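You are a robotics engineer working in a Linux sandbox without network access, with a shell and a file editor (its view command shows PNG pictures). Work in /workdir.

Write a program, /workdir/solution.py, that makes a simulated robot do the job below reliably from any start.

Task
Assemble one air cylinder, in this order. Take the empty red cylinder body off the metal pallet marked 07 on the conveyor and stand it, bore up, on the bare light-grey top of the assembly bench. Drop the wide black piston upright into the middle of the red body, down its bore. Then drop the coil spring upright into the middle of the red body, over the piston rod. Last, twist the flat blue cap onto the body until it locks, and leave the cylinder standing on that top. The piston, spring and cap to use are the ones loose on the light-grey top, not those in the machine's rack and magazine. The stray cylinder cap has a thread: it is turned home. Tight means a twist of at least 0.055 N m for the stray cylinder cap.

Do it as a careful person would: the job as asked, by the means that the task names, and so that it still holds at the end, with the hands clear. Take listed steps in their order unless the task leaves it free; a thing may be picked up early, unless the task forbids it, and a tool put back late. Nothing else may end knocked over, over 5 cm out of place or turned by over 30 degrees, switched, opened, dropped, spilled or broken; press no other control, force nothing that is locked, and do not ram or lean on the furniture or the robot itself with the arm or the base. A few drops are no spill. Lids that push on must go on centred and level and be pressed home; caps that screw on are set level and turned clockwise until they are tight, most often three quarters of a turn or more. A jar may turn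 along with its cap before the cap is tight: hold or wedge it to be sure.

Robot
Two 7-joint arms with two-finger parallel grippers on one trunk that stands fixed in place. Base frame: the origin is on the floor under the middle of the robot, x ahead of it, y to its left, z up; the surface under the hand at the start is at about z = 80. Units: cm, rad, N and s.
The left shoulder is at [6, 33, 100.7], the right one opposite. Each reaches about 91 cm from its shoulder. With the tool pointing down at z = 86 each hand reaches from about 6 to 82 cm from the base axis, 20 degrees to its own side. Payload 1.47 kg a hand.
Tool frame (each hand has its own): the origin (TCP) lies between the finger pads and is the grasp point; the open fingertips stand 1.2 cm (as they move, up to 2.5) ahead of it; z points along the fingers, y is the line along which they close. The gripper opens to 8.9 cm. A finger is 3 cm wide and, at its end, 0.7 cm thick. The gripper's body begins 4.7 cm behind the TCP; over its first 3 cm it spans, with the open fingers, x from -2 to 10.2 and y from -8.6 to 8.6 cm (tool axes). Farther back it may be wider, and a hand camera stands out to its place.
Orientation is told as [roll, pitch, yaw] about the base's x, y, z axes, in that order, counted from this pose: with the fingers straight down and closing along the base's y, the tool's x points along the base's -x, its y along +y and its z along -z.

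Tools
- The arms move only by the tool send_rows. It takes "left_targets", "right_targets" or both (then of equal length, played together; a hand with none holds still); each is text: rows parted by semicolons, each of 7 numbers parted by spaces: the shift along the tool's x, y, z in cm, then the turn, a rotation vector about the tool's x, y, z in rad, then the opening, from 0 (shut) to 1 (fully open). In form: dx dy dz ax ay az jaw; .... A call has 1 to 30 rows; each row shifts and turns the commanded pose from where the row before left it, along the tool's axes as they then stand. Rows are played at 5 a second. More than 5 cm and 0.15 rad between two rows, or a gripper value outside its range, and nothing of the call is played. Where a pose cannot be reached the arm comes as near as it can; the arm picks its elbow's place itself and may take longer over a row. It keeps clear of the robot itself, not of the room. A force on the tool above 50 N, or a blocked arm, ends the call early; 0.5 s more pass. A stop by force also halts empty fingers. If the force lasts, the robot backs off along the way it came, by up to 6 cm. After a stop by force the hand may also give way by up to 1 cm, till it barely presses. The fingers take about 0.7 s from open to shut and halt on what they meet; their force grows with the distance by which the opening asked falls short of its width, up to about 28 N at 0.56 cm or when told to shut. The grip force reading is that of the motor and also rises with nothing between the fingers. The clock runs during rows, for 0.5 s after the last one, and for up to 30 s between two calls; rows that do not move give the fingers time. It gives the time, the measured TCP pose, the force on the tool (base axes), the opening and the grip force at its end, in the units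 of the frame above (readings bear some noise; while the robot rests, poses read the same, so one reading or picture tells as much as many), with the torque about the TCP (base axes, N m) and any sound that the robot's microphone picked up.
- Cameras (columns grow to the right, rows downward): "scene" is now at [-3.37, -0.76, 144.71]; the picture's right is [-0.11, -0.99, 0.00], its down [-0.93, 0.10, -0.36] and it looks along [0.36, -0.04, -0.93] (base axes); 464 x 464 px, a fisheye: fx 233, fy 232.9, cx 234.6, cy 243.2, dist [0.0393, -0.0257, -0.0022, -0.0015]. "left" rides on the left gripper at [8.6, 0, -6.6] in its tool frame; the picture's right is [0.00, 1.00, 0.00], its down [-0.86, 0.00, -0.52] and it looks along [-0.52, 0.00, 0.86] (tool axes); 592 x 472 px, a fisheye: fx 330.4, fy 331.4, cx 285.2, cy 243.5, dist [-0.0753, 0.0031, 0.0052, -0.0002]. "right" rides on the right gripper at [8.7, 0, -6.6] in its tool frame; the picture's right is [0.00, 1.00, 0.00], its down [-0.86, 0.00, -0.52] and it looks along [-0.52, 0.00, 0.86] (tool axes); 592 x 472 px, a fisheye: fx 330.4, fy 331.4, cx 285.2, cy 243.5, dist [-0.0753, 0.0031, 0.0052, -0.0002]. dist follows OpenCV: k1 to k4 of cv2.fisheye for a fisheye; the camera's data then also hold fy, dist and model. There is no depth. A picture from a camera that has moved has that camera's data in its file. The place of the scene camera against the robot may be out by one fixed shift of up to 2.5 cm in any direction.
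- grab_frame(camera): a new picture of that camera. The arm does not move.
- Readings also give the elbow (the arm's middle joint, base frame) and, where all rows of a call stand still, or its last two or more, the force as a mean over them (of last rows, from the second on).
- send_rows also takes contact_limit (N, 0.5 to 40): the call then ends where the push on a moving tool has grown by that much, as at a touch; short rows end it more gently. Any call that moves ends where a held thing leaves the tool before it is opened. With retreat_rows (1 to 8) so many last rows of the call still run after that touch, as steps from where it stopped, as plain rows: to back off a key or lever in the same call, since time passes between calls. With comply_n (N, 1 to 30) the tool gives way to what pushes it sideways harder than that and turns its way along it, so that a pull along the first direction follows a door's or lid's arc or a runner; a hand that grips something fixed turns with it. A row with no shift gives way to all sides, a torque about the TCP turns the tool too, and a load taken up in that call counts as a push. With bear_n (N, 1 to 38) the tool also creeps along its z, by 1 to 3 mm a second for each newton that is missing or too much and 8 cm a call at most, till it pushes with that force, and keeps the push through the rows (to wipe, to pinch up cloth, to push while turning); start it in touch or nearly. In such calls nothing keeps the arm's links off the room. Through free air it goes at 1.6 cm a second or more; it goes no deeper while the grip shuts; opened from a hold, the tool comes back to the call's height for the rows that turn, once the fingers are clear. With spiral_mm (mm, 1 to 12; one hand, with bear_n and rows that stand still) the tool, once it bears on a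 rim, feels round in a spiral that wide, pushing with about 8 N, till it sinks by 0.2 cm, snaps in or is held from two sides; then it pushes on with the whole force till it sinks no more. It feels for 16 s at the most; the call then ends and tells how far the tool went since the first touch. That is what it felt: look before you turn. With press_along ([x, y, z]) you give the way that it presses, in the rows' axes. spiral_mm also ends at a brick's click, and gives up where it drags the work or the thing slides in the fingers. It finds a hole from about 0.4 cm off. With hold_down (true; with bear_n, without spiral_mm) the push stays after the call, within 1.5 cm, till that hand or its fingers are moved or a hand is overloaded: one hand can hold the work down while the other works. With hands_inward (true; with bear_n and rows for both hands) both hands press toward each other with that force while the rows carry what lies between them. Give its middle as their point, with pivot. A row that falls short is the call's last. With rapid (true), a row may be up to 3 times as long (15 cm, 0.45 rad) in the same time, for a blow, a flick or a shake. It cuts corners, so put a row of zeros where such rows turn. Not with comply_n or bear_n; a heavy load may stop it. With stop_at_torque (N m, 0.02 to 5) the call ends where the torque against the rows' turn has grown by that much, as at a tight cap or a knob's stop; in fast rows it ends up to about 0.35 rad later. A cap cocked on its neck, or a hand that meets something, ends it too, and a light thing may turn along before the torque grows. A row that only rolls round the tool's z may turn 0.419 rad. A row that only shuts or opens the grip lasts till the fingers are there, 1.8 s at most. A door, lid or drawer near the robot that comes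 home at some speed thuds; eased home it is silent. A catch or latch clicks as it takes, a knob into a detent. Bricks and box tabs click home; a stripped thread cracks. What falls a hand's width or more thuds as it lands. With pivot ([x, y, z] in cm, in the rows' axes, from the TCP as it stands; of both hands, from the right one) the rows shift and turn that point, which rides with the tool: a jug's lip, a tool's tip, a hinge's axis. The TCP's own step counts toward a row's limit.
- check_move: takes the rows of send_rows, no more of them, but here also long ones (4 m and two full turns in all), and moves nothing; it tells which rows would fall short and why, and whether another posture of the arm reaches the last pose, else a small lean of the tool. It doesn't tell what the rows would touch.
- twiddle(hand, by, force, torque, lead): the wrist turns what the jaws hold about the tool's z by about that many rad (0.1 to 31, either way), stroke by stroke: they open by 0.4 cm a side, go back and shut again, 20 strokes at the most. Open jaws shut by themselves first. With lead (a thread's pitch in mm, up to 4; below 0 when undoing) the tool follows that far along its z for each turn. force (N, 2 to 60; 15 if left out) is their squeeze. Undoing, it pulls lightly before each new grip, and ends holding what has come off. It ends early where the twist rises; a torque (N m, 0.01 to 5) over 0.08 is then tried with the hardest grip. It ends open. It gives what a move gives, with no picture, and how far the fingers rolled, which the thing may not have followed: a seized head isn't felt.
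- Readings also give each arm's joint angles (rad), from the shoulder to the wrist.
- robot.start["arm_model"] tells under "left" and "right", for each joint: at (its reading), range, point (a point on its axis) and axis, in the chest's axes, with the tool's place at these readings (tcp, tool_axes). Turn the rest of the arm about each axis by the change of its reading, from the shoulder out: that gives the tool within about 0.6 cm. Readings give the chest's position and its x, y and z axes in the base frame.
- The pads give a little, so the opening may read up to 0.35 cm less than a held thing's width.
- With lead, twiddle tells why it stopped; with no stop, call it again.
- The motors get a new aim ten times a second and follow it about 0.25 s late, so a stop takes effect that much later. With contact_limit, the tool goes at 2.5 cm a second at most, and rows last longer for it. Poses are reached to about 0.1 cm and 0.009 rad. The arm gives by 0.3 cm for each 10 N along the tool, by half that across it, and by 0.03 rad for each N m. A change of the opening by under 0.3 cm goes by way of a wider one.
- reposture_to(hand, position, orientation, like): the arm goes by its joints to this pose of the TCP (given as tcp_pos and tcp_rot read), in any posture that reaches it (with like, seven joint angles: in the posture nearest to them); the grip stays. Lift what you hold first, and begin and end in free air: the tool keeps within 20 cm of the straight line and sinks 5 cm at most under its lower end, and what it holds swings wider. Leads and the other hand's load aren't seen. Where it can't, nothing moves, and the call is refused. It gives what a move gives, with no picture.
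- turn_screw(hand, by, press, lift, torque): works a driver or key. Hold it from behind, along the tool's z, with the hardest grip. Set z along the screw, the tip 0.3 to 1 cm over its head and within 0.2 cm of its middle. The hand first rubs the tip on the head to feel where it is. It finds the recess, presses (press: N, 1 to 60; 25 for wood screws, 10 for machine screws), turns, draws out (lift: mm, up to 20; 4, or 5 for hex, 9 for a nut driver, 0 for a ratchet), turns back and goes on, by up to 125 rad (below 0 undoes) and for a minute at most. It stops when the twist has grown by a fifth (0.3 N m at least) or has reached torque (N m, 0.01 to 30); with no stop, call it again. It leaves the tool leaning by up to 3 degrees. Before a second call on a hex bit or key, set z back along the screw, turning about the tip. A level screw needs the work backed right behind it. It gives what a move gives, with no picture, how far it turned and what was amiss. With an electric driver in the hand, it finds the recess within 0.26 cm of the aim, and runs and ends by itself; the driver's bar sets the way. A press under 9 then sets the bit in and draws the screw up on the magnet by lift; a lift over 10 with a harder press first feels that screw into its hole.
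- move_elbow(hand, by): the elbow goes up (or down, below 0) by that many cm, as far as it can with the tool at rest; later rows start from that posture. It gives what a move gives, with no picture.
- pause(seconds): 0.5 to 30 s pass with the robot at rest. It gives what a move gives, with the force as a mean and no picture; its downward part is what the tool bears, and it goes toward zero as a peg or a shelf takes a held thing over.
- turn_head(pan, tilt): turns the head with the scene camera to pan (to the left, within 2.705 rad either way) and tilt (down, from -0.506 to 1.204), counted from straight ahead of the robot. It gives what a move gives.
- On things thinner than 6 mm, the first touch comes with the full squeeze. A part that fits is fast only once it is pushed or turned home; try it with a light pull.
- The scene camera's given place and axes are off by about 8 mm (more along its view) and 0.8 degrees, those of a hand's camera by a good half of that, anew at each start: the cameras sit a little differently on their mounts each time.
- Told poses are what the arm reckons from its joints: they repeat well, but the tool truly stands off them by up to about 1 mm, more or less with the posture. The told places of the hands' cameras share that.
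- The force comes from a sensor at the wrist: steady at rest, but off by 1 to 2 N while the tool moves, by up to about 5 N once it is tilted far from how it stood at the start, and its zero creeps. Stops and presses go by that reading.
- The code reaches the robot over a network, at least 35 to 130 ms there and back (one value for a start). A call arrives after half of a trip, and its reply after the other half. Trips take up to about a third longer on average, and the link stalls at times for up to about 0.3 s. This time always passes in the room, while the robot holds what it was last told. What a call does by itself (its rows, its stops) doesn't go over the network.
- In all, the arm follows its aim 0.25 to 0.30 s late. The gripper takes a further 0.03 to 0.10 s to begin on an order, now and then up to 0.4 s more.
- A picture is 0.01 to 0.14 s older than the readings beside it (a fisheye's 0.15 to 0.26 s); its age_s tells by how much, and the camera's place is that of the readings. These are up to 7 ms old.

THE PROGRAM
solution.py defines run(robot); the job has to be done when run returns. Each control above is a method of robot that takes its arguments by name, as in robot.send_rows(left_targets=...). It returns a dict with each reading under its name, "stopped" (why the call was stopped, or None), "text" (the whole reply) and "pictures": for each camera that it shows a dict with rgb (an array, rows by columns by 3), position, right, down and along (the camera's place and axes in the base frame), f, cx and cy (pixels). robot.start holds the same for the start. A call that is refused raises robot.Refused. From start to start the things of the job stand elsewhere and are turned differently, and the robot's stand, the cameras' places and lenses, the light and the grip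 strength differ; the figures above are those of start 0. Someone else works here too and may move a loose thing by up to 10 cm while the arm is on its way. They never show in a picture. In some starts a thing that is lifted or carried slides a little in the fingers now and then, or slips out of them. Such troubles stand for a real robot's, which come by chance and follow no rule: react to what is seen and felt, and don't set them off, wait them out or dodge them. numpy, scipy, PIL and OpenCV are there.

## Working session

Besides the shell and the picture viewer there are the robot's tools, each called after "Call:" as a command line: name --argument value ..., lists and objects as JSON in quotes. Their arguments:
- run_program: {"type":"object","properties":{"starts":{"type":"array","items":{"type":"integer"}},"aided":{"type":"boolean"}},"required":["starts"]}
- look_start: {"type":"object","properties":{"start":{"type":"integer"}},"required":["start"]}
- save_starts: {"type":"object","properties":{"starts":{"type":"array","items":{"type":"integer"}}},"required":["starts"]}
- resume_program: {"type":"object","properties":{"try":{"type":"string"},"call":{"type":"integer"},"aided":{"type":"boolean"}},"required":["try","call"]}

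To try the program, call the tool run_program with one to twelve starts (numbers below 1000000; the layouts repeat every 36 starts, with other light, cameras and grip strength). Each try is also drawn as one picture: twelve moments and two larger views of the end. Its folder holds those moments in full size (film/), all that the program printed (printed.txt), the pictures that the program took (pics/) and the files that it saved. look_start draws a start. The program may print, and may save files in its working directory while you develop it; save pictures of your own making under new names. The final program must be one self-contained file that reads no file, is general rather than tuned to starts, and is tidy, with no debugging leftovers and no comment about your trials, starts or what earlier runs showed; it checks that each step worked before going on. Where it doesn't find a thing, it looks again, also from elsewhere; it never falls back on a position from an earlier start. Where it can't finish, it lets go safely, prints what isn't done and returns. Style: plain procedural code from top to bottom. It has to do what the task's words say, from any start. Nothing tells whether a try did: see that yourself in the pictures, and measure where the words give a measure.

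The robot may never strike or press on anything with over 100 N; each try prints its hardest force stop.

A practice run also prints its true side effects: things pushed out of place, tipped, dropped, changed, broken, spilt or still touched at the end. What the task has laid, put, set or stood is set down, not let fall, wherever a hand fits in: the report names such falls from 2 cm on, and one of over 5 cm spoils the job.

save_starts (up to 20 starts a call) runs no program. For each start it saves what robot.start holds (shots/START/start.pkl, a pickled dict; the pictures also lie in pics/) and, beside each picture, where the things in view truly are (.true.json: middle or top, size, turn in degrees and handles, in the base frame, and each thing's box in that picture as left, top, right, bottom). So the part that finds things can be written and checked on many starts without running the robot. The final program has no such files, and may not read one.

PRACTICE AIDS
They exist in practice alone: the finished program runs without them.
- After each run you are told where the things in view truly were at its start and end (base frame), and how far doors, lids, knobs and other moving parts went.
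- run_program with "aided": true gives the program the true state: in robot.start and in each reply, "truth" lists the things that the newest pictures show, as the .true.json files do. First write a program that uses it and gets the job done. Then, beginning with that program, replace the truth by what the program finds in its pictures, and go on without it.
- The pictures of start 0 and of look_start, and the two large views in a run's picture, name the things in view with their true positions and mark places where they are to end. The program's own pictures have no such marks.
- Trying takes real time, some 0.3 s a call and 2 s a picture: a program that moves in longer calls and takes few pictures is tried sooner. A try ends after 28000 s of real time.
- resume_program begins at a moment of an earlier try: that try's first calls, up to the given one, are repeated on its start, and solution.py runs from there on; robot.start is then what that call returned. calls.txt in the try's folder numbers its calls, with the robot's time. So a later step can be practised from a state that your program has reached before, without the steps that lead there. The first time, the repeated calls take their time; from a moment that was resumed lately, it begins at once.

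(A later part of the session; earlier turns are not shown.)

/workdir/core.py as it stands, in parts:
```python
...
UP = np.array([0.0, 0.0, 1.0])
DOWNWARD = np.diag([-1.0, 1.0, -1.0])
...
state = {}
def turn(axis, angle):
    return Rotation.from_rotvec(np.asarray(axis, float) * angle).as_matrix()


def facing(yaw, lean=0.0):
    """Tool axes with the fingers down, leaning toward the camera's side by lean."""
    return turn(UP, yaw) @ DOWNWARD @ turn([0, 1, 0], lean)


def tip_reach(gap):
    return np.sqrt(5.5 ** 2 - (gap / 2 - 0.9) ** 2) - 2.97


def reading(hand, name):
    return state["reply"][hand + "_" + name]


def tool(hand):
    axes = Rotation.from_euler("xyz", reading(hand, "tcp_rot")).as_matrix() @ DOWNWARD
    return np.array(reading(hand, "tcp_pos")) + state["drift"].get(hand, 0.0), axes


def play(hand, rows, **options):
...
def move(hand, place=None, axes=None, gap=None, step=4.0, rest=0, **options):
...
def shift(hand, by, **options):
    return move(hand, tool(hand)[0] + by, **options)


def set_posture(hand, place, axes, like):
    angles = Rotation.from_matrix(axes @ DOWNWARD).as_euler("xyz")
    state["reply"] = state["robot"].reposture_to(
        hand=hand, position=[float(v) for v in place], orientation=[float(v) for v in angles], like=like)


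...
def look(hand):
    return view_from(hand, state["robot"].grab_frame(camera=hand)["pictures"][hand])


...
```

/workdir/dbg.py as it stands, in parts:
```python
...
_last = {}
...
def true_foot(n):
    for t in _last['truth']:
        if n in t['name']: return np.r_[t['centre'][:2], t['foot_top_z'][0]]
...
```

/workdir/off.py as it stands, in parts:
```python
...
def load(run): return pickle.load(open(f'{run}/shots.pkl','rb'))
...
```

```bash
cd /workdir && cat > t6.py <<'EOF'

def rel():
    T = {t['name'].split()[-1]: t for t in _last['truth']}
    r = state['reply']
    print('R rel', (T['cap']['yaw'] - T['body']['yaw']) % 360, 'body', T['body']['yaw'], T['body']['centre'], T['cap']['centre'], 'yaw', r['left_tcp_rot'][2], 'TL', r['left_wrist_torque'], 'TR', r['right_wrist_torque'], 'FL', r['left_force'])
def run(robot):
    state.update(robot=robot, reply=robot.start, jaw={'left': 0.0, 'right': 1.0}, mount={}, seat={}, drift={})
    h = 'left'
    look(h); rel()
    play(h, [[0] * 7] * 3, bear_n=8); rel()
    play(h, [[0, 0, 0, 0, 0, 0.06, 0]] * 4, bear_n=5); rel()
    shift(h, UP * 6, step=1); look(h); rel()
    b = true_foot('body')
    if b[2] < 83: return
    R = facing(np.pi + 0.8, 1.2)
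    tip = b + UP * 0.9 + np.array([np.cos(.8), np.sin(.8), 0]) * 1.0
    P = tip - R @ np.array([1.5, 0, tip_reach(4)])
    set_posture('right', P - 14 * R[:, 2] + UP * 6, R, None) if 0 else None
    state['reply'] = robot.reposture_to(hand='right', position=[float(v) for v in P - 12 * R[:, 2] + UP * 3], orientation=[float(v) for v in Rotation.from_matrix(R @ DOWNWARD).as_euler('xyz')])
    move('right', P - 6 * R[:, 2], R, gap=6, contact_limit=5); move('right', P, R, contact_limit=5); look('right'); move('right', gap=0, rest=2); look('right'); look(h); rel()
    for i in range(40):
        play(h, [[0, 0, 0, 0, 0, 0.03, 0]] + [[0] * 7] * 3); rel()
        if abs(reading(h, 'wrist_torque')[2]) > 0.5: break
EOF
cat core.py t6.py dbg.py > solution.py
```

```text
(no output)
```

Call:
resume_program --try "008_start9" --call 102 --aided true

```text
start 9: the program ran to its end; ended at 185 s after 42 calls; force stops 0; side effects: body red is still touched; cap is still touched; picture: runs/010_start9/film.png
truly, at the start (base frame, cm): wide-bore cylinder body middle [64.8, 36.5, 98.1], turned -78.0 degrees; bench top top [36.5, -37.3, 80.0], turned -90.0 degrees; wide piston middle [37.9, -7.9, 81.0], turned -57.0 degrees; coil spring middle [31.5, -2.5, 80.7], turned 86.0 degrees; stray cylinder cap middle [48.5, -2.3, 80.4], turned -90.0 degrees
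truly, at the end (base frame, cm): wide-bore cylinder body middle [40.2, 11.9, 86.9], turned -91.0 degrees; wide piston middle [40.2, 11.9, 87.0], turned -78.0 degrees; coil spring middle [40.3, 11.8, 87.2], turned 65.0 degrees; stray cylinder cap middle [40.2, 11.9, 88.2], turned 56.0 degrees; left signal plug middle [65.7, 16.7, 85.1], turned -90.0 degrees; right plug front thumb screw middle [63.4, -18.8, 86.0], turned to 0.0 degrees (shut 0.0, open 270.0); right signal plug middle [65.7, -18.8, 85.1], turned -90.0 degrees; right signal cable middle [69.1, -16.1, 86.2]; workpiece pallet middle [70.5, 39.8, 95.4], turned -90.0 degrees
truly, parts that move: right plug front thumb screw turns from 0 (shut) to 270 (open) degrees: 0 at the start, 0 to 0 on the way, 0 at the end; gauge lever turns from 0 (shut) to 55 (open) degrees: -0 at the start, -0 to -0 on the way, -0 at the end; right plug rear thumb screw turns from 0 (shut) to 270 (open) degrees: 0 at the start, 0 to 0 on the way, 0 at the end; gauge zero key slides from 0 (shut) to 3 (open) mm: -0 at the start, -0 to -0 on the way, -0 at the end
[-0.004, 0.004, -2.951] F [0.3, 0.2, 0.3] T [0.05, 0.07, 0.15] g 3.93 27.7 
R rel 147.0 body -80.0 [40.2, 12.0, 86.9] [40.3, 12.0, 88.2] yaw -2.951 TL [0.05, 0.07, 0.15] TR [0.01, 0.08, -0.15] FL [0.3, 0.2, 0.3]
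  #34 173.9 send l [40.24, 12.03, 90.72] [-0.003, 0.004, -2.987] F [-0.1, 0.0, 0.3] T [0.02, 0.0, 0.27] g 3.93 27.6 
R rel 147.0 body -80.0 [40.2, 12.0, 86.9] [40.3, 12.0, 88.2] yaw -2.987 TL [0.02, 0.0, 0.27] TR [-0.02, 0.07, -0.27] FL [-0.1, 0.0, 0.3]
  #35 175.3 send l [40.23, 12.0, 90.72] [-0.004, 0.003, -3.011] F [-0.9, 0.6, 0.5] T [0.06, -0.01, 0.33] g 3.96 27.5 
R rel 147.0 body -80.0 [40.2, 11.9, 86.9] [40.3, 12.0, 88.2] yaw -3.011 TL [0.06, -0.01, 0.33] TR [0.02, 0.07, -0.35] FL [-0.9, 0.6, 0.5]
  #36 176.8 send l [40.23, 12.02, 90.73] [-0.003, 0.004, -3.044] F [-0.6, 0.1, 0.1] T [-0.01, -0.02, 0.39] g 3.96 27.7 
R rel 147.0 body -81.0 [40.2, 11.9, 86.9] [40.3, 12.0, 88.2] yaw -3.044 TL [-0.01, -0.02, 0.39] TR [0.01, 0.06, -0.39] FL [-0.6, 0.1, 0.1]
  #37 178.2 send l [40.23, 12.02, 90.72] [-0.002, 0.004, -3.075] F [0.0, -0.4, 0.2] T [0.0, 0.03, 0.38] g 3.96 27.9 
R rel 147.0 body -83.0 [40.2, 11.9, 86.9] [40.3, 12.0, 88.2] yaw -3.075 TL [0.0, 0.03, 0.38] TR [0.02, 0.04, -0.38] FL [0.0, -0.4, 0.2]
  #38 179.6 send l [40.23, 12.01, 90.72] [0.0, 0.002, -3.11] F [-0.4, -0.6, 0.5] T [0.01, 0.03, 0.36] g 3.96 28.2 
R rel 146.0 body -84.0 [40.2, 11.9, 86.9] [40.3, 12.0, 88.2] yaw -3.11 TL [0.01, 0.03, 0.36] TR [0.01, 0.06, -0.35] FL [-0.4, -0.6, 0.5]
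  #39 181.0 send l [40.23, 12.02, 90.72] [0.002, 0.002, -3.133] F [-0.2, -0.5, 0.5] T [0.01, 0.02, 0.37] g 3.96 28.1 
R rel 147.0 body -86.0 [40.2, 11.9, 86.9] [40.3, 12.0, 88.2] yaw -3.133 TL [0.01, 0.02, 0.37] TR [0.03, 0.07, -0.35] FL [-0.2, -0.5, 0.5]
  #40 182.4 send l [40.23, 12.0, 90.72] [-0.003, 0.0, 3.117] F [-0.2, -1.0, 0.3] T [0.01, 0.03, 0.32] g 3.96 28.2 
R rel 147.0 body -88.0 [40.2, 11.9, 86.9] [40.3, 11.9, 88.2] yaw 3.117 TL [0.01, 0.03, 0.32] TR [-0.01, 0.07, -0.33] FL [-0.2, -1.0, 0.3]
  #41 183.9 send l [40.24, 12.02, 90.73] [0.0, -0.004, 3.086] F [0.0, -0.2, -0.5] T [-0.01, 0.02, 0.28] g 3.96 27.7 
R rel 146.0 body -89.0 [40.2, 11.9, 86.9] [40.2, 12.0, 88.2] yaw 3.086 TL [-0.01, 0.02, 0.28] TR [-0.05, 0.1, -0.27] FL [0.0, -0.2, -0.5]
  #42 185.3 send l [40.23, 12.02, 90.72] [0.001, 0.0, 3.059] F [1.7, 4.7, 4.2] T [-0.48, 0.81, 0.53] g 3.96 27.9 
R rel 147.0 body -91.0 [40.2, 11.9, 86.9] [40.2, 11.9, 88.2] yaw 3.059 TL [-0.48, 0.81, 0.53] TR [0.5, -0.89, -0.63] FL [1.7, 4.7, 4.2]
```

```bash
cd /workdir && grep -v '^R' runs/010_start9/printed.txt | head -16 | cut -c1-220; grep '^R' runs/010_start9/printed.txt | cut -c1-150; grep -i -E 'sound|click|crack|thud' runs/010_start9/printed.txt | cut -c1-250
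```

```text
  #1 pic 0
  #2 126.5 send l [40.21, 11.91, 84.99] [0.005, 0.002, -2.087] F [-0.9, 0.6, 6.2] T [0.05, 0.09, 0.0] g 4.0 28.3 
  #3 128.0 send l [40.24, 11.89, 84.98] [0.005, 0.005, -2.323] F [0.0, 0.7, 5.5] T [0.05, 0.05, 0.0] g 4.0 27.9 
  #4 129.8 send l [40.25, 11.94, 90.71] [-0.002, 0.0, -2.325] F [0.0, 0.1, -0.3] T [-0.01, 0.0, 0.0] g 4.0 28.1 
  #5 pic 1
  #6 134.1 repo r [31.08, 2.62, 93.38] [0.01, 1.199, -2.333] F [0.0, -0.1, -0.1] T [-0.01, 0.04, 0.0] g 8.87 0.1 
  #7 137.7 send r [35.13, 6.55, 88.31] [-0.003, 1.204, -2.349] F [0.0, 0.1, -0.1] T [-0.02, 0.03, -0.02] g 6.0 0.1 
  #8 140.7 send r [38.88, 10.69, 86.02] [-0.014, 1.201, -2.351] F [0.0, 0.0, 0.0] T [-0.03, 0.05, 0.0] g 6.0 0.0 
  #9 pic 2
  #10 142.6 send r [38.9, 10.64, 86.03] [-0.007, 1.199, -2.344] F [-0.1, -0.4, 0.2] T [-0.01, 0.04, -0.01] g 4.0 27.7 
  #11 pic 3
  #12 pic 4
  #13 144.2 send l [40.25, 11.95, 90.68] [-0.002, 0.0, -2.356] F [0.6, -0.1, -0.8] T [0.0, 0.04, 0.01] g 4.0 27.6 
  #14 145.7 send l [40.25, 11.95, 90.69] [-0.002, -0.002, -2.386] F [0.2, -0.9, -1.6] T [0.04, -0.01, 0.02] g 4.0 28.0 
  #15 147.1 send l [40.25, 11.95, 90.67] [-0.002, -0.003, -2.41] F [0.5, -0.3, 0.4] T [0.06, 0.06, 0.01] g 4.0 28.2 
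  #16 148.5 send l [40.23, 11.96, 90.71] [0.0, -0.004, -2.449] F [0.6, -1.5, -3.0] T [0.04, 0.01, 0.02] g 4.0 28.0 
R rel 182.0 body -78.0 [40.0, 11.9, 81.2] [40.1, 11.9, 82.8] yaw -2.086 TL [0.03, 0.08, -0.01] TR [0.03, 0.03, -0.01] FL [0.3, 0.0, 1.1]
R rel 182.0 body -78.0 [40.1, 11.9, 81.2] [40.1, 11.9, 82.5] yaw -2.087 TL [0.05, 0.09, 0.0] TR [0.03, 0.03, 0.0] FL [-0.9, 0.6, 6.2]
R rel 170.0 body -79.0 [40.2, 11.9, 81.2] [40.2, 11.9, 82.5] yaw -2.323 TL [0.05, 0.05, 0.0] TR [0.0, -0.02, 0.0] FL [0.0, 0.7, 5.5]
R rel 170.0 body -79.0 [40.2, 11.9, 87.0] [40.2, 11.9, 88.3] yaw -2.325 TL [-0.01, 0.0, 0.0] TR [-0.01, -0.06, 0.0] FL [0.0, 0.1, -0.3]
R rel 170.0 body -79.0 [40.1, 11.9, 86.9] [40.2, 11.9, 88.2] yaw -2.325 TL [0.01, 0.03, -0.01] TR [-0.01, 0.04, -0.01] FL [0.2, 0.3, -0.5]
R rel 168.0 body -79.0 [40.1, 11.9, 86.9] [40.1, 11.9, 88.2] yaw -2.356 TL [0.0, 0.04, 0.01] TR [-0.03, 0.05, 0.0] FL [0.6, -0.1, -0.8]
R rel 166.0 body -79.0 [40.1, 11.9, 86.9] [40.1, 11.9, 88.2] yaw -2.386 TL [0.04, -0.01, 0.02] TR [-0.03, 0.03, -0.01] FL [0.2, -0.9, -1.6]
R rel 165.0 body -79.0 [40.1, 11.9, 86.9] [40.2, 11.9, 88.2] yaw -2.41 TL [0.06, 0.06, 0.01] TR [-0.05, 0.04, -0.06] FL [0.5, -0.3, 0.4]
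R rel 163.0 body -79.0 [40.1, 11.9, 87.0] [40.1, 11.9, 88.3] yaw -2.449 TL [0.04, 0.01, 0.02] TR [-0.05, -0.01, 0.05] FL [0.6, -1.5, -3.0]
R rel 161.0 body -79.0 [40.1, 11.9, 87.0] [40.1, 11.9, 88.2] yaw -2.473 TL [-0.19, 0.28, 0.05] TR [0.18, -0.17, -0.05] FL [1.1, -0.4, 0.0]
R rel 161.0 body -80.0 [40.1, 11.9, 87.0] [40.1, 11.9, 88.2] yaw -2.501 TL [-0.25, 0.3, 0.15] TR [0.2, -0.25, -0.13] FL [0.7, -0.1, 0.2]
R rel 158.0 body -79.0 [40.1, 11.9, 87.0] [40.1, 11.9, 88.3] yaw -2.532 TL [-0.26, 0.41, 0.11] TR [0.25, -0.3, -0.07] FL [1.2, 0.5, 0.1]
R rel 156.0 body -79.0 [40.1, 11.9, 87.0] [40.1, 11.9, 88.3] yaw -2.567 TL [-0.27, 0.34, 0.06] TR [0.32, -0.3, -0.04] FL [1.0, 0.9, 0.0]
R rel 155.0 body -80.0 [40.1, 11.9, 87.0] [40.1, 11.9, 88.2] yaw -2.595 TL [-0.25, 0.38, 0.17] TR [0.29, -0.36, -0.14] FL [1.3, 0.6, 0.4]
R rel 153.0 body -79.0 [40.1, 11.9, 87.0] [40.1, 11.9, 88.2] yaw -2.626 TL [-0.19, 0.27, 0.02] TR [0.21, -0.27, -0.01] FL [0.7, 0.9, 0.5]
R rel 151.0 body -79.0 [40.1, 11.9, 87.0] [40.1, 11.9, 88.2] yaw -2.658 TL [-0.2, 0.32, 0.07] TR [0.23, -0.29, -0.06] FL [0.9, 0.7, -0.1]
R rel 149.0 body -79.0 [40.1, 11.9, 87.0] [40.1, 11.9, 88.2] yaw -2.683 TL [-0.28, 0.32, 0.08] TR [0.26, -0.31, -0.09] FL [0.9, 0.9, 0.1]
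R rel 148.0 body -79.0 [40.1, 11.9, 86.9] [40.2, 11.9, 88.2] yaw -2.717 TL [-0.04, 0.17, 0.05] TR [-0.03, -0.03, -0.06] FL [0.6, 2.1, 3.0]
R rel 146.0 body -79.0 [40.1, 11.9, 86.9] [40.2, 12.0, 88.2] yaw -2.749 TL [0.1, 0.0, 0.09] TR [-0.09, 0.06, -0.15] FL [1.0, 0.9, 0.9]
R rel 147.0 body -80.0 [40.1, 11.9, 86.9] [40.2, 11.9, 88.2] yaw -2.775 TL [-0.19, 0.22, 0.06] TR [0.27, -0.22, -0.1] FL [1.7, 3.1, 1.3]
R rel 147.0 body -80.0 [40.2, 11.9, 86.9] [40.2, 12.0, 88.2] yaw -2.809 TL [0.02, 0.1, 0.12] TR [-0.01, 0.01, -0.16] FL [0.7, 1.8, 1.6]
R rel 147.0 body -80.0 [40.2, 11.9, 86.9] [40.2, 11.9, 88.2] yaw -2.84 TL [0.07, 0.01, 0.09] TR [0.06, 0.04, -0.08] FL [0.9, 1.5, 0.4]
R rel 146.0 body -79.0 [40.2, 11.9, 86.9] [40.3, 12.0, 88.2] yaw -2.867 TL [0.04, 0.07, 0.04] TR [0.01, 0.09, -0.06] FL [-0.3, 1.0, 0.5]
R rel 146.0 body -79.0 [40.2, 12.0, 86.9] [40.3, 12.0, 88.2] yaw -2.898 TL [0.0, 0.03, 0.05] TR [0.0, 0.08, -0.07] FL [-0.3, 0.7, 0.1]
R rel 147.0 body -80.0 [40.2, 11.9, 86.9] [40.3, 12.0, 88.2] yaw -2.925 TL [0.02, 0.05, 0.1] TR [0.02, 0.1, -0.1] FL [-0.3, 0.9, 0.7]
R rel 147.0 body -80.0 [40.2, 12.0, 86.9] [40.3, 12.0, 88.2] yaw -2.951 TL [0.05, 0.07, 0.15] TR [0.01, 0.08, -0.15] FL [0.3, 0.2, 0.3]
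R rel 147.0 body -80.0 [40.2, 12.0, 86.9] [40.3, 12.0, 88.2] yaw -2.987 TL [0.02, 0.0, 0.27] TR [-0.02, 0.07, -0.27] FL [-0.1, 0.0, 0.3]
R rel 147.0 body -80.0 [40.2, 11.9, 86.9] [40.3, 12.0, 88.2] yaw -3.011 TL [0.06, -0.01, 0.33] TR [0.02, 0.07, -0.35] FL [-0.9, 0.6, 0.5]
R rel 147.0 body -81.0 [40.2, 11.9, 86.9] [40.3, 12.0, 88.2] yaw -3.044 TL [-0.01, -0.02, 0.39] TR [0.01, 0.06, -0.39] FL [-0.6, 0.1, 0.1]
R rel 147.0 body -83.0 [40.2, 11.9, 86.9] [40.3, 12.0, 88.2] yaw -3.075 TL [0.0, 0.03, 0.38] TR [0.02, 0.04, -0.38] FL [0.0, -0.4, 0.2]
R rel 146.0 body -84.0 [40.2, 11.9, 86.9] [40.3, 12.0, 88.2] yaw -3.11 TL [0.01, 0.03, 0.36] TR [0.01, 0.06, -0.35] FL [-0.4, -0.6, 0.5]
R rel 147.0 body -86.0 [40.2, 11.9, 86.9] [40.3, 12.0, 88.2] yaw -3.133 TL [0.01, 0.02, 0.37] TR [0.03, 0.07, -0.35] FL [-0.2, -0.5, 0.5]
R rel 147.0 body -88.0 [40.2, 11.9, 86.9] [40.3, 11.9, 88.2] yaw 3.117 TL [0.01, 0.03, 0.32] TR [-0.01, 0.07, -0.33] FL [-0.2, -1.0, 0.3]
R rel 146.0 body -89.0 [40.2, 11.9, 86.9] [40.2, 12.0, 88.2] yaw 3.086 TL [-0.01, 0.02, 0.28] TR [-0.05, 0.1, -0.27] FL [0.0, -0.2, -0.5]
R rel 147.0 body -91.0 [40.2, 11.9, 86.9] [40.2, 11.9, 88.2] yaw 3.059 TL [-0.48, 0.81, 0.53] TR [0.5, -0.89, -0.63] FL [1.7, 4.7, 4.2]
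```

View /workdir/runs/010_start9/film.png

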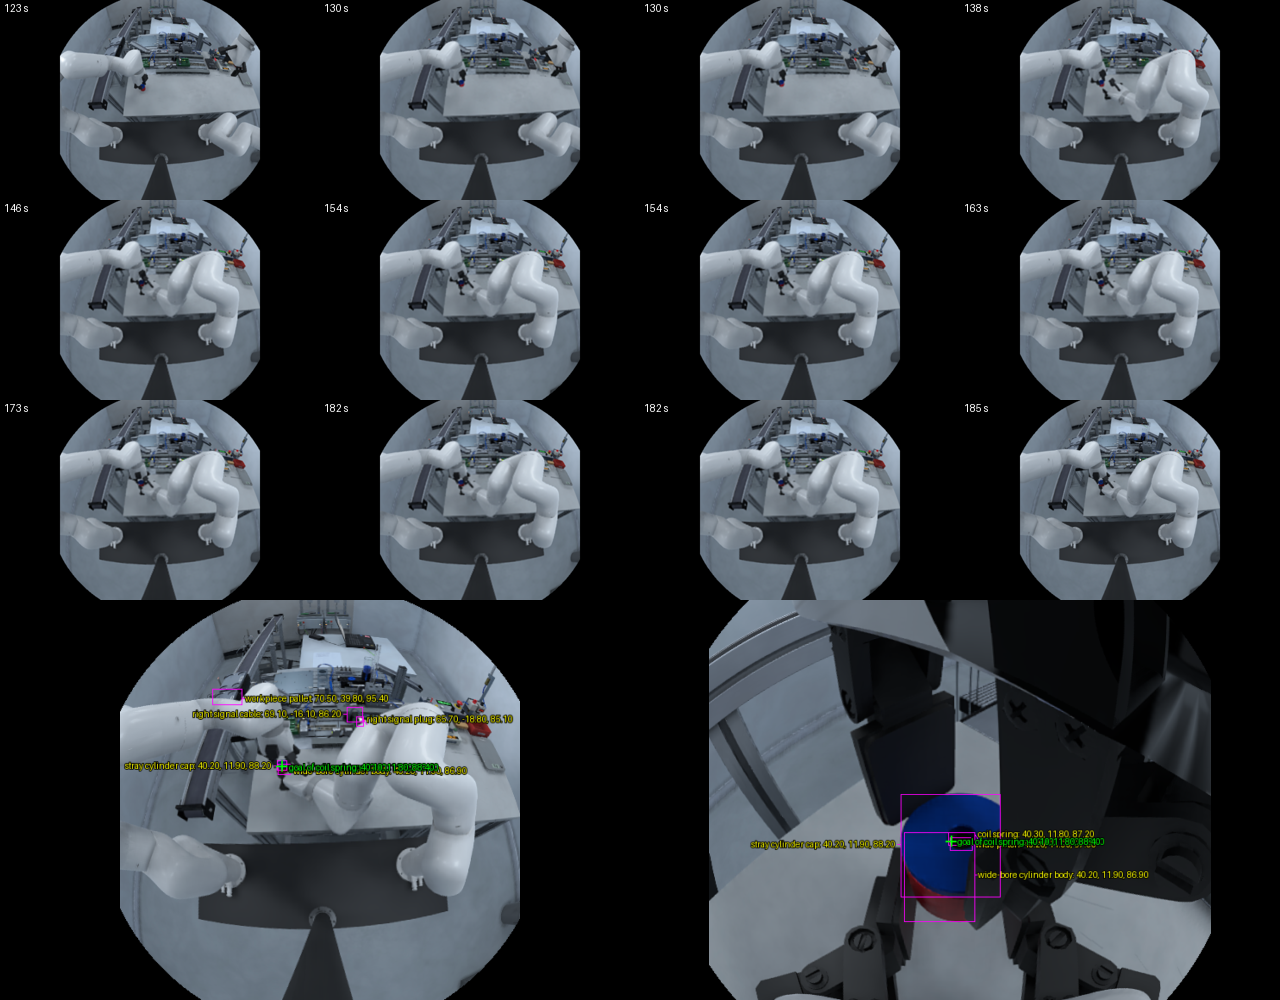

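```bash
cd /workdir && grep -v '^R' runs/010_start9/printed.txt | tail -27 | cut -c1-160; ls runs/010_start9/film runs/010_start9/pics; python3 -c "
from PIL import Image
import glob
fs=sorted(glob.glob('runs/010_start9/pics/*.png')); print(fs)
ims=[Image.open(f) for f in fs[-2:]]
W=Image.new('RGB',(1184,472))
for i,m in enumerate(ims): W.paste(m,(592*i,0))
W.save('v/a.png')"
```

```text
  #16 148.5 send l [40.23, 11.96, 90.71] [0.0, -0.004, -2.449] F [0.6, -1.5, -3.0] T [0.04, 0.01, 0.02] g 4.0 28.0 
  #17 149.9 send l [40.24, 11.94, 90.7] [0.0, 0.0, -2.473] F [1.1, -0.4, 0.0] T [-0.19, 0.28, 0.05] g 4.0 27.5 
  #18 151.3 send l [40.24, 11.92, 90.7] [-0.002, 0.002, -2.501] F [0.7, -0.1, 0.2] T [-0.25, 0.3, 0.15] g 4.0 27.8 
  #19 152.7 send l [40.24, 11.92, 90.71] [-0.003, 0.002, -2.532] F [1.2, 0.5, 0.1] T [-0.26, 0.41, 0.11] g 4.0 28.1 
  #20 154.1 send l [40.24, 11.91, 90.71] [-0.003, 0.002, -2.567] F [1.0, 0.9, 0.0] T [-0.27, 0.34, 0.06] g 4.0 27.2 
  #21 155.6 send l [40.24, 11.92, 90.71] [-0.005, 0.002, -2.595] F [1.3, 0.6, 0.4] T [-0.25, 0.38, 0.17] g 4.0 27.4 
  #22 157.0 send l [40.24, 11.94, 90.71] [-0.002, 0.002, -2.626] F [0.7, 0.9, 0.5] T [-0.19, 0.27, 0.02] g 4.0 28.0 
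  #23 158.4 send l [40.25, 11.93, 90.71] [-0.003, 0.002, -2.658] F [0.9, 0.7, -0.1] T [-0.2, 0.32, 0.07] g 4.0 27.9 
  #24 159.8 send l [40.25, 11.93, 90.71] [-0.005, 0.002, -2.683] F [0.9, 0.9, 0.1] T [-0.28, 0.32, 0.08] g 4.0 28.3 
  #25 161.2 send l [40.28, 11.96, 90.69] [-0.003, 0.007, -2.717] F [0.6, 2.1, 3.0] T [-0.04, 0.17, 0.05] g 4.0 27.2 
  #26 162.6 send l [40.31, 12.02, 90.73] [-0.003, 0.007, -2.749] F [1.0, 0.9, 0.9] T [0.1, 0.0, 0.09] g 4.0 27.7 
  #27 164.0 send l [40.28, 11.98, 90.74] [-0.002, 0.009, -2.775] F [1.7, 3.1, 1.3] T [-0.19, 0.22, 0.06] g 4.0 28.2 
  #28 165.5 send l [40.29, 12.01, 90.74] [-0.002, 0.007, -2.809] F [0.7, 1.8, 1.6] T [0.02, 0.1, 0.12] g 4.0 27.4 
  #29 166.9 send l [40.28, 11.97, 90.73] [-0.004, 0.011, -2.84] F [0.9, 1.5, 0.4] T [0.07, 0.01, 0.09] g 3.96 27.6 
  #30 168.3 send l [40.23, 12.0, 90.72] [-0.003, 0.01, -2.867] F [-0.3, 1.0, 0.5] T [0.04, 0.07, 0.04] g 3.96 28.5 
  #31 169.7 send l [40.22, 12.02, 90.72] [-0.003, 0.01, -2.898] F [-0.3, 0.7, 0.1] T [0.0, 0.03, 0.05] g 3.96 28.0 
  #32 171.1 send l [40.23, 12.01, 90.72] [-0.005, 0.004, -2.925] F [-0.3, 0.9, 0.7] T [0.02, 0.05, 0.1] g 3.93 27.8 
  #33 172.5 send l [40.23, 12.02, 90.72] [-0.004, 0.004, -2.951] F [0.3, 0.2, 0.3] T [0.05, 0.07, 0.15] g 3.93 27.7 
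  #34 173.9 send l [40.24, 12.03, 90.72] [-0.003, 0.004, -2.987] F [-0.1, 0.0, 0.3] T [0.02, 0.0, 0.27] g 3.93 27.6 
  #35 175.3 send l [40.23, 12.0, 90.72] [-0.004, 0.003, -3.011] F [-0.9, 0.6, 0.5] T [0.06, -0.01, 0.33] g 3.96 27.5 
  #36 176.8 send l [40.23, 12.02, 90.73] [-0.003, 0.004, -3.044] F [-0.6, 0.1, 0.1] T [-0.01, -0.02, 0.39] g 3.96 27.7 
  #37 178.2 send l [40.23, 12.02, 90.72] [-0.002, 0.004, -3.075] F [0.0, -0.4, 0.2] T [0.0, 0.03, 0.38] g 3.96 27.9 
  #38 179.6 send l [40.23, 12.01, 90.72] [0.0, 0.002, -3.11] F [-0.4, -0.6, 0.5] T [0.01, 0.03, 0.36] g 3.96 28.2 
  #39 181.0 send l [40.23, 12.02, 90.72] [0.002, 0.002, -3.133] F [-0.2, -0.5, 0.5] T [0.01, 0.02, 0.37] g 3.96 28.1 
  #40 182.4 send l [40.23, 12.0, 90.72] [-0.003, 0.0, 3.117] F [-0.2, -1.0, 0.3] T [0.01, 0.03, 0.32] g 3.96 28.2 
  #41 183.9 send l [40.24, 12.02, 90.73] [0.0, -0.004, 3.086] F [0.0, -0.2, -0.5] T [-0.01, 0.02, 0.28] g 3.96 27.7 
  #42 185.3 send l [40.23, 12.02, 90.72] [0.001, 0.0, 3.059] F [1.7, 4.7, 4.2] T [-0.48, 0.81, 0.53] g 3.96 27.9 
runs/010_start9/film:
00_123s.png
01_130s.png
02_130s.png
03_138s.png
04_146s.png
05_154s.png
06_154s.png
07_163s.png
08_173s.png
09_182s.png
10_182s.png
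11_185s.png

runs/010_start9/pics:
125_left.json
125_left.png
130_left.json
130_left.png
135_right.json
135_right.png
137_right.json
137_right.png
138_left.json
138_left.png
['runs/010_start9/pics/125_left.png', 'runs/010_start9/pics/130_left.png', 'runs/010_start9/pics/135_right.png', 'runs/010_start9/pics/137_right.png', 'runs/010_start9/pics/138_left.png']
```

View /workdir/v/a.png

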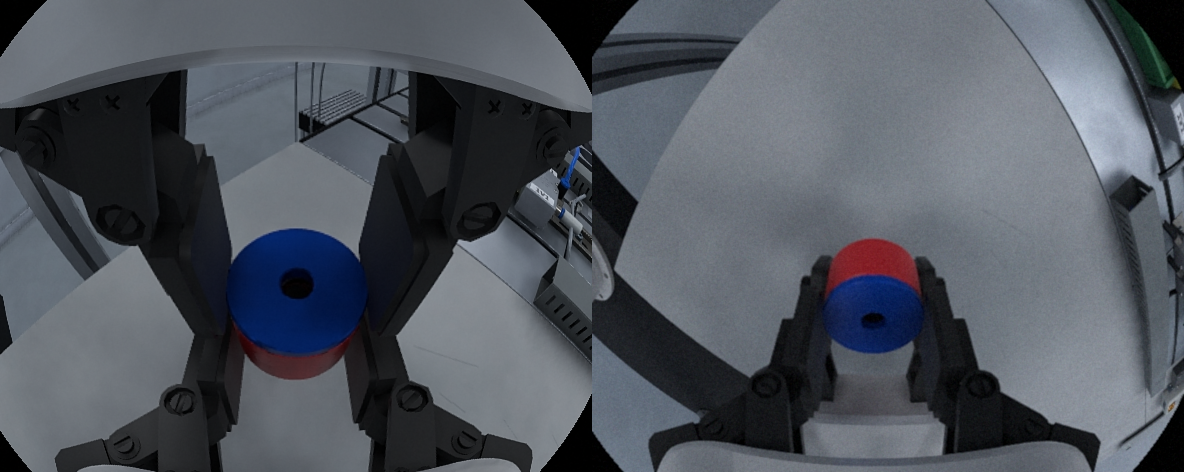

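```bash
cd /workdir && cat > t6.py <<'EOF'

def rel(tag=''):
    T = {t['name'].split()[-1]: t for t in _last['truth']}
    r = state['reply']
    print('R', tag, 'rel', (T['cap']['yaw'] - T['body']['yaw']) % 360, 'body', T['body']['yaw'], T['cap']['centre'], 'yaw', r['left_tcp_rot'][2], 'TL', r['left_wrist_torque'], 'TR', r['right_wrist_torque'], 'FL', r['left_force'], r['stopped'] and r['stopped'][:30], r.get('sound'))
def run(robot):
    state.update(robot=robot, reply=robot.start, jaw={'left': 0.0, 'right': 1.0}, mount={}, seat={}, drift={})
    h = 'left'
    look(h); rel()
    play(h, [[0] * 7] * 3, bear_n=8); rel(); print(state['reply']['text']); print(state['reply'].keys())
    play(h, [[0, 0, 0, 0, 0, 0.06, 0]] * 2, bear_n=5); rel()
    shift(h, UP * 10, step=1); look(h); rel()
    b = true_foot('body')
    if b[2] < 83: return
    az = 0.6
    R = facing(np.pi + az, 1.57)
    tip = b + UP * 1.6 + np.array([np.cos(az), np.sin(az), 0]) * 0.8
    P = tip - R @ np.array([1.5, 0, tip_reach(4)])
    state['reply'] = robot.reposture_to(hand='right', position=[float(v) for v in P - 10 * R[:, 2] + UP * 3], orientation=[float(v) for v in Rotation.from_matrix(facing(np.pi + az, 1.3) @ DOWNWARD).as_euler('xyz')])
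    move('right', P - 6 * R[:, 2], R, gap=6, contact_limit=5); move('right', P, R, contact_limit=5); move('right', gap=0, rest=2); look('right'); rel()
    for i in range(60):
        play(h, [[0, 0, 0, 0, 0, 0.045 if i < 8 else 0.009, 0]] + [[0] * 7] * 1); rel('on')
        if abs(reading(h, 'wrist_torque')[2]) > 0.15: break
    for i in range(30):
        play(h, [[0, 0, 0, 0, 0, -0.009, 0]] + [[0] * 7] * 1); rel('off')
EOF
cat core.py t6.py dbg.py > solution.py; sed -i 's/^    try:$/    try:/' solution.py; echo 'print("\n"*0)' >/dev/null
```

```text
(no output)
```

Call:
resume_program --try "008_start9" --call 102 --aided true

```text
start 9: the program ran to its end; ended at 231 s after 100 calls; force stops 0; side effects: cap is still touched; picture: runs/011_start9/film.png
truly, at the start (base frame, cm): wide-bore cylinder body middle [64.8, 36.5, 98.1], turned -78.0 degrees; bench top top [36.5, -37.3, 80.0], turned -90.0 degrees; wide piston middle [37.9, -7.9, 81.0], turned -57.0 degrees; coil spring middle [31.5, -2.5, 80.7], turned 86.0 degrees; stray cylinder cap middle [48.5, -2.3, 80.4], turned -90.0 degrees
truly, at the end (base frame, cm): wide-bore cylinder body middle [40.1, 12.0, 91.0], turned -111.0 degrees; bench top top [36.5, -37.3, 80.0], turned -90.0 degrees; coil spring middle [40.1, 11.9, 91.2], turned 45.0 degrees; stray cylinder cap middle [40.1, 12.0, 92.3], turned 65.0 degrees; left plug front thumb screw middle [63.4, 16.7, 86.0], turned to 0.0 degrees (shut 0.0, open 270.0); left signal plug middle [65.7, 16.7, 85.1], turned -90.0 degrees; left signal cable middle [69.0, 20.1, 85.8]; right plug front thumb screw middle [63.4, -18.8, 86.0], turned to 0.0 degrees (shut 0.0, open 270.0); right signal cable middle [69.1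, -16.1, 86.2]; right signal plug middle [65.7, -18.8, 85.1], turned -90.0 degrees; workpiece pallet middle [70.5, 39.8, 95.4], turned -90.0 degrees; right plug rear thumb screw middle [68.0, -18.8, 86.0], turned to 0.0 degrees (shut 0.0, open 270.0)
truly, parts that move: right plug front thumb screw turns from 0 (shut) to 270 (open) degrees: 0 at the start, 0 to 0 on the way, 0 at the end; gauge lever turns from 0 (shut) to 55 (open) degrees: -0 at the start, -0 to -0 on the way, -0 at the end; right plug rear thumb screw turns from 0 (shut) to 270 (open) degrees: 0 at the start, 0 to 0 on the way, 0 at the end; gauge zero key slides from 0 (shut) to 3 (open) mm: -0 at the start, -0 to -0 on the way, -0 at the end; left plug front thumb screw turns from 0 (shut) to 270 (open) degrees: 0 at the start, 0 to 0 on the way, 0 at the end
d l [40.14, 11.97, 94.74] [-0.002, 0.002, -2.846] F [-0.1, 0.2, 0.0] T [-0.03, -0.02, -0.01] g 4.0 27.8 
R off rel 176.0 body -115.0 [40.1, 12.0, 92.3] yaw -2.846 TL [-0.03, -0.02, -0.01] TR [-0.05, 0.03, 0.01] FL [-0.1, 0.2, 0.0] None None
  #92 223.1 send l [40.14, 11.97, 94.73] [-0.002, 0.002, -2.838] F [0.0, 0.1, 0.0] T [-0.03, -0.02, 0.0] g 4.0 28.4 
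R off rel 176.0 body -115.0 [40.1, 12.0, 92.3] yaw -2.838 TL [-0.03, -0.02, 0.0] TR [-0.06, 0.05, -0.01] FL [0.0, 0.1, 0.0] None None
  #93 224.1 send l [40.14, 11.97, 94.72] [-0.002, 0.002, -2.829] F [-0.3, 0.0, 0.4] T [0.0, -0.05, -0.01] g 4.0 27.7 
R off rel 176.0 body -114.0 [40.1, 12.0, 92.3] yaw -2.829 TL [0.0, -0.05, -0.01] TR [-0.06, 0.04, 0.0] FL [-0.3, 0.0, 0.4] None None
  #94 225.1 send l [40.14, 11.97, 94.71] [-0.002, 0.002, -2.82] F [-0.4, -0.3, 0.5] T [0.04, -0.05, -0.01] g 4.0 27.6 
R off rel 176.0 body -114.0 [40.1, 12.0, 92.3] yaw -2.82 TL [0.04, -0.05, -0.01] TR [-0.07, 0.06, 0.0] FL [-0.4, -0.3, 0.5] None None
  #95 226.1 send l [40.14, 11.97, 94.71] [-0.002, 0.002, -2.812] F [-0.5, -0.1, 0.3] T [0.0, -0.08, -0.01] g 4.0 28.0 
R off rel 176.0 body -113.0 [40.1, 12.0, 92.2] yaw -2.812 TL [0.0, -0.08, -0.01] TR [-0.07, 0.05, 0.0] FL [-0.5, -0.1, 0.3] None None
  #96 227.1 send l [40.16, 11.98, 94.8] [-0.002, 0.002, -2.803] F [-0.1, -0.4, 0.2] T [0.05, -0.02, 0.0] g 4.0 28.3 
R off rel 176.0 body -113.0 [40.1, 12.0, 92.3] yaw -2.803 TL [0.05, -0.02, 0.0] TR [-0.08, 0.08, 0.0] FL [-0.1, -0.4, 0.2] None None
  #97 228.1 send l [40.16, 11.98, 94.79] [-0.002, 0.002, -2.794] F [0.3, -0.2, 0.2] T [0.03, 0.03, 0.0] g 4.0 27.8 
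R off rel 176.0 body -112.0 [40.1, 12.0, 92.3] yaw -2.794 TL [0.03, 0.03, 0.0] TR [-0.06, 0.05, 0.01] FL [0.3, -0.2, 0.2] None None
  #98 229.2 send l [40.16, 11.98, 94.78] [-0.002, 0.001, -2.786] F [0.2, -0.6, 0.1] T [0.08, 0.02, 0.0] g 4.0 28.1 
R off rel 176.0 body -112.0 [40.1, 12.0, 92.3] yaw -2.786 TL [0.08, 0.02, 0.0] TR [-0.06, 0.05, 0.01] FL [0.2, -0.6, 0.1] None None
  #99 230.2 send l [40.15, 11.98, 94.77] [-0.002, 0.002, -2.777] F [-0.1, -0.4, 0.2] T [0.05, -0.02, 0.0] g 4.0 28.0 
R off rel 176.0 body -111.0 [40.1, 12.0, 92.3] yaw -2.777 TL [0.05, -0.02, 0.0] TR [-0.06, 0.05, 0.04] FL [-0.1, -0.4, 0.2] None None
  #100 231.2 send l [40.15, 11.98, 94.76] [-0.001, 0.001, -2.768] F [0.1, -0.5, 0.2] T [0.07, 0.01, -0.01] g 4.0 27.9 
R off rel 176.0 body -111.0 [40.1, 12.0, 92.3] yaw -2.768 TL [0.07, 0.01, -0.01] TR [-0.06, 0.04, 0.05] FL [0.1, -0.5, 0.2] None None
```

```bash
cd /workdir && head -48 runs/011_start9/printed.txt | cut -c1-330
```

```text
  #1 pic 0
R  rel 182.0 body -78.0 [40.1, 11.9, 82.8] yaw -2.086 TL [0.03, 0.08, -0.01] TR [0.03, 0.03, -0.01] FL [0.3, 0.0, 1.1] stopped in row 9 (left hand):  None
  #2 126.5 send l [40.22, 11.92, 84.99] [0.005, 0.002, -2.087] F [-1.2, 0.7, 6.5] T [0.06, 0.08, 0.0] g 4.0 28.3 
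R  rel 182.0 body -78.0 [40.1, 11.9, 82.5] yaw -2.087 TL [0.06, 0.08, 0.0] TR [0.04, 0.06, -0.01] FL [-1.2, 0.7, 6.5] None None
time: 126.5
left_tcp_pos: [40.22, 11.92, 84.99]
left_tcp_rot: [0.005, 0.002, -2.087]
left_force: [-1.2, 0.7, 6.5]
left_mean force: [-0.67, 0.46, 4.13]
left_wrist_torque: [0.06, 0.08, 0.0]
left_finger_gap: 4.0
left_grip_force: 28.3
left_joint angles: [0.422, -0.042, 0.131, 2.461, 0.005, 0.717, 1.604]
left_elbow: [9.28, 30.8, 130.21]
right_tcp_pos: [30.03, -35.01, 114.96]
right_tcp_rot: [0.0, 0.002, -1.571]
right_force: [0.4, -0.3, 0.1]
right_mean force: [0.2, -0.28, 0.16]
right_wrist_torque: [0.04, 0.06, -0.01]
right_finger_gap: 8.87
right_grip_force: 0.0
right_joint angles: [0.66, -0.836, -0.37, 2.112, -0.278, 1.82, -1.236]
right_elbow: [-7.39, -45.79, 124.01]
left joints allow a turn about the tool's z of: [4.538, -1.396]
chest position: [-0.01, -0.0, 100.69]
chest axes: [[1.0, 0.0, 0.0001], [0.0, 1.0, 0.0], [-0.0001, 0.0, 1.0]]
head pan, tilt: [-0.038, 1.157]
dict_keys(['stopped', 'text', 'time', 'left_tcp_pos', 'left_tcp_rot', 'left_force', 'left_mean force', 'left_wrist_torque', 'left_finger_gap', 'left_grip_force', 'left_joint angles', 'left_elbow', 'right_tcp_pos', 'right_tcp_rot', 'right_force', 'right_mean force', 'right_wrist_torque', 'right_finger_gap', 'right_grip_force', 'r
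  #3 127.5 send l [40.23, 11.89, 85.0] [0.002, 0.004, -2.206] F [1.0, 0.0, 3.4] T [0.03, 0.01, 0.01] g 4.0 27.9 
R  rel 176.0 body -78.0 [40.1, 11.9, 82.5] yaw -2.206 TL [0.03, 0.01, 0.01] TR [0.0, 0.0, 0.0] FL [1.0, 0.0, 3.4] None None
  #4 130.1 send l [40.16, 11.97, 94.77] [0.002, 0.004, -2.206] F [0.0, -0.1, 0.3] T [0.0, 0.0, -0.01] g 4.0 27.8 
  #5 pic 1
R  rel 176.0 body -78.0 [40.1, 12.0, 92.3] yaw -2.206 TL [0.0, 0.0, -0.01] TR [0.02, -0.04, 0.0] FL [0.0, -0.1, 0.3] None None
  #6 133.9 repo r [30.52, 5.4, 92.78] [-0.009, 1.3, -2.553] F [0.0, -0.4, -0.2] T [0.0, 0.02, 0.04] g 8.87 0.0 
  #7 137.1 send r [33.79, 7.74, 89.82] [1.609, 1.571, -0.932] F [-0.1, 0.0, -0.5] T [-0.03, 0.01, 0.0] g 6.0 0.0 
  #8 137.9 send r [34.17, 7.92, 89.78] [2.103, 1.571, -0.436] F [0.0, -0.1, -0.2] T [-0.05, 0.02, 0.01] g 6.0 0.1 
  #9 139.5 send r [34.16, 7.94, 89.78] [2.133, 1.571, -0.406] F [0.1, -0.2, -0.3] T [-0.04, 0.01, 0.02] g 0.0 22.5 
  #10 pic 2
R  rel 176.0 body -78.0 [40.1, 11.9, 92.3] yaw -2.206 TL [0.03, 0.05, 0.0] TR [-0.04, 0.01, 0.02] FL [0.3, -0.2, 0.0] None None
  #11 140.6 send l [40.15, 11.96, 94.72] [0.002, 0.003, -2.252] F [0.2, 0.0, 0.2] T [0.0, 0.05, -0.01] g 4.0 28.5 
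R on rel 176.0 body -81.0 [40.1, 11.9, 92.3] yaw -2.252 TL [0.0, 0.05, -0.01] TR [-0.03, 0.01, -0.02] FL [0.2, 0.0, 0.2] None None
  #12 141.6 send l [40.15, 11.99, 94.72] [0.002, 0.003, -2.292] F [0.2, -0.1, 0.0] T [0.02, 0.04, -0.01] g 4.0 28.3 
R on rel 176.0 body -83.0 [40.1, 11.9, 92.3] yaw -2.292 TL [0.02, 0.04, -0.01] TR [-0.03, 0.0, -0.01] FL [0.2, -0.1, 0.0] None None
  #13 142.8 send l [40.15, 11.99, 94.71] [0.002, 0.003, -2.335] F [0.1, 0.1, 0.0] T [-0.02, 0.02, -0.01] g 4.0 27.5 
R on rel 176.0 body -86.0 [40.1, 11.9, 92.2] yaw -2.335 TL [-0.02, 0.02, -0.01] TR [-0.02, 0.0, -0.03] FL [0.1, 0.1, 0.0] None None
  #14 143.8 send l [40.14, 12.0, 94.72] [0.0, 0.004, -2.381] F [0.3, -0.2, -0.1] T [0.02, 0.05, -0.01] g 4.0 27.6 
R on rel 176.0 body -88.0 [40.1, 12.0, 92.3] yaw -2.381 TL [0.02, 0.05, -0.01] TR [-0.04, 0.02, 0.01] FL [0.3, -0.2, -0.1] None None
  #15 144.8 send l [40.15, 12.0, 94.72] [0.0, 0.003, -2.429] F [0.2, -0.2, 0.2] T [0.02, 0.04, 0.0] g 4.0 27.6 
```

```bash
cd /workdir && cat kin.py; python3 -c "
import pickle
s=pickle.load(open('shots/9/start.pkl','rb'))
for j in s['arm_model']['right']['joints'] if 'joints' in s['arm_model']['right'] else s['arm_model']['right'].items(): print(j)
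print(s['arm_model']['right'].keys())"
```

```text
import pickle,numpy as np
from scipy.spatial.transform import Rotation as Rot
from scipy.optimize import least_squares
from lib0 import ori
d=pickle.load(open('shots/1/start.pkl','rb'))
def fk(h,q):
    m=d['arm_model'][h]; R=np.eye(3); t=np.zeros(3); pts=[]
    for a,p,ax,qi in zip(m['at'],m['point'],m['axis'],q):
        p=np.array(p); pts.append(R@p+t)
        Ri=Rot.from_rotvec(np.array(ax)*(qi-a)).as_matrix()
        t=t+R@(p-Ri@p); R=R@Ri
    c=np.array(d['chest position'])
    return R@np.array(m['tcp'])+t+c, R@np.array(m['tool_axes']).T, np.array(pts)+c
def ik(h,p,R,q0,w=0.02):
    rng=np.array(d['arm_model'][h]['range'])
    def f(q):
        a,b,_=fk(h,q)
        return np.r_[a-p,30*Rot.from_matrix(b@R.T).as_rotvec(),w*(q-q0)]
    s=least_squares(f,np.clip(q0,rng[:,0]+.06,rng[:,1]-.06),bounds=(rng[:,0]+.05,rng[:,1]-.05))
    return s.x,np.abs(s.fun[:6]).max()
if __name__=='__main__':
    np.set_printoptions(precision=2,suppress=True,linewidth=160)
    for s in range(36):
        e=pickle.load(open(f'shots/{s}/start.pkl','rb'))
        print(s,np.array(e['left_joint angles']),np.array(e['left_elbow']),np.array(e['right_joint angles']), fk('left',e['left_joint angles'])[0]-e['left_tcp_pos'])
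('at', [0.74892, -0.25447, 0.07837, 1.74899, 0.01972, 1.64637, -2.315])
('range', [[-3.05433, 3.05433], [-2.02458, 2.05949], [-3.05433, 3.05433], [-0.05236, 3.15905], [-3.05433, 3.05433], [-1.65806, 3.10669], [-3.05433, 3.05433]])
('point', [[6.0, -33.0, 0.0], [6.0, -33.0, 0.0], [0.6, -38.02, 28.36], [4.03, -34.27, 29.67], [26.66, -9.48, 39.98], [26.66, -9.48, 39.98], [31.81, -3.9, 30.28]])
('axis', [[0.0, 0.0, 1.0], [-0.6809, 0.7324, 0.0], [-0.1844, -0.1714, 0.9678], [-0.7342, 0.6786, -0.0197], [0.6757, 0.7333, 0.0754], [-0.7354, 0.6777, 0.0], [-0.0001, -0.0001, -1.0]])
('slides', [False, False, False, False, False, False, False])
('tcp', [31.81, -3.9, 15.3])
('tool_axes', [[-1.0, 0.0004, 0.0001], [0.0004, 1.0, -0.0001], [-0.0001, -0.0001, -1.0]])
dict_keys(['at', 'range', 'point', 'axis', 'slides', 'tcp', 'tool_axes'])
```

```bash
cd /workdir && cat > t6.py <<'EOF'

def tw(h='left'):
    return float(-np.dot(reading(h, 'wrist_torque'), tool('left')[1][:, 2]))
def rel(tag=''):
    T = {t['name'].split()[-1]: t for t in _last['truth']}
    r = state['reply']
    print('R', tag, 'rel', (T['cap']['yaw'] - T['body']['yaw']) % 360, 'body', T['body']['yaw'], 'J7', r['left_joint angles'][6], 'TL %.3f TR %.3f' % (tw(), tw('right')), r['left_wrist_torque'], r['left_force'], r['stopped'] and r['stopped'][:30] or '', [k for k in r if 'sound' in k or 'hear' in k] or '')
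def second(robot, foot_own):
    h = 'left'
    az = 0.9
    tilt = turn([-np.sin(az), np.cos(az), 0], 0.4)
    p, A = tool(h); b = p + A @ foot_own
    b = b + UP * 6
    shift(h, UP * 3, step=1)
    move(h, b - tilt @ A @ foot_own, tilt @ A, rest=1)
    R = tilt @ facing(np.pi + az, 1.57)
    tip = b + tilt @ (UP * 1.7 + np.array([np.cos(az), np.sin(az), 0]) * 0.8)
    P = tip - R @ np.array([1.5, 0, tip_reach(4)])
    state['reply'] = robot.reposture_to(hand='right', position=[float(v) for v in P - 8 * R[:, 2] + UP * 2], orientation=[float(v) for v in Rotation.from_matrix(R @ DOWNWARD).as_euler('xyz')])
    move('right', P - 5 * R[:, 2], R, gap=6, contact_limit=5); move('right', P, R, contact_limit=5); move('right', gap=0, rest=2); look('right'); rel()
def run(robot):
    state.update(robot=robot, reply=robot.start, jaw={'left': 0.0, 'right': 1.0}, mount={}, seat={}, drift={})
    h = 'left'
    look(h); rel()
    play(h, [[0] * 7] * 3, bear_n=8); rel()
    play(h, [[0, 0, 0, 0, 0, 0.06, 0]] * 2, bear_n=5); rel()
    shift(h, UP * 1, step=1); p, A = tool(h)
    second(robot, A.T @ (true_foot('body') - p))
    if reading('right', 'finger_gap') < 3: return
    for i in range(60):
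        play(h, [[0, 0, 0, 0, 0, 0.045 if i < 8 else 0.009, 0]] + [[0] * 7] * 1); rel('on')
        if abs(tw()) > 0.15: break
    for i in range(24):
        play(h, [[0, 0, 0, 0, 0, -0.009, 0]] + [[0] * 7] * 1); rel('off')
    for i in range(12): print()
EOF
cat core.py t6.py dbg.py > solution.py
```

```text
(no output)
```

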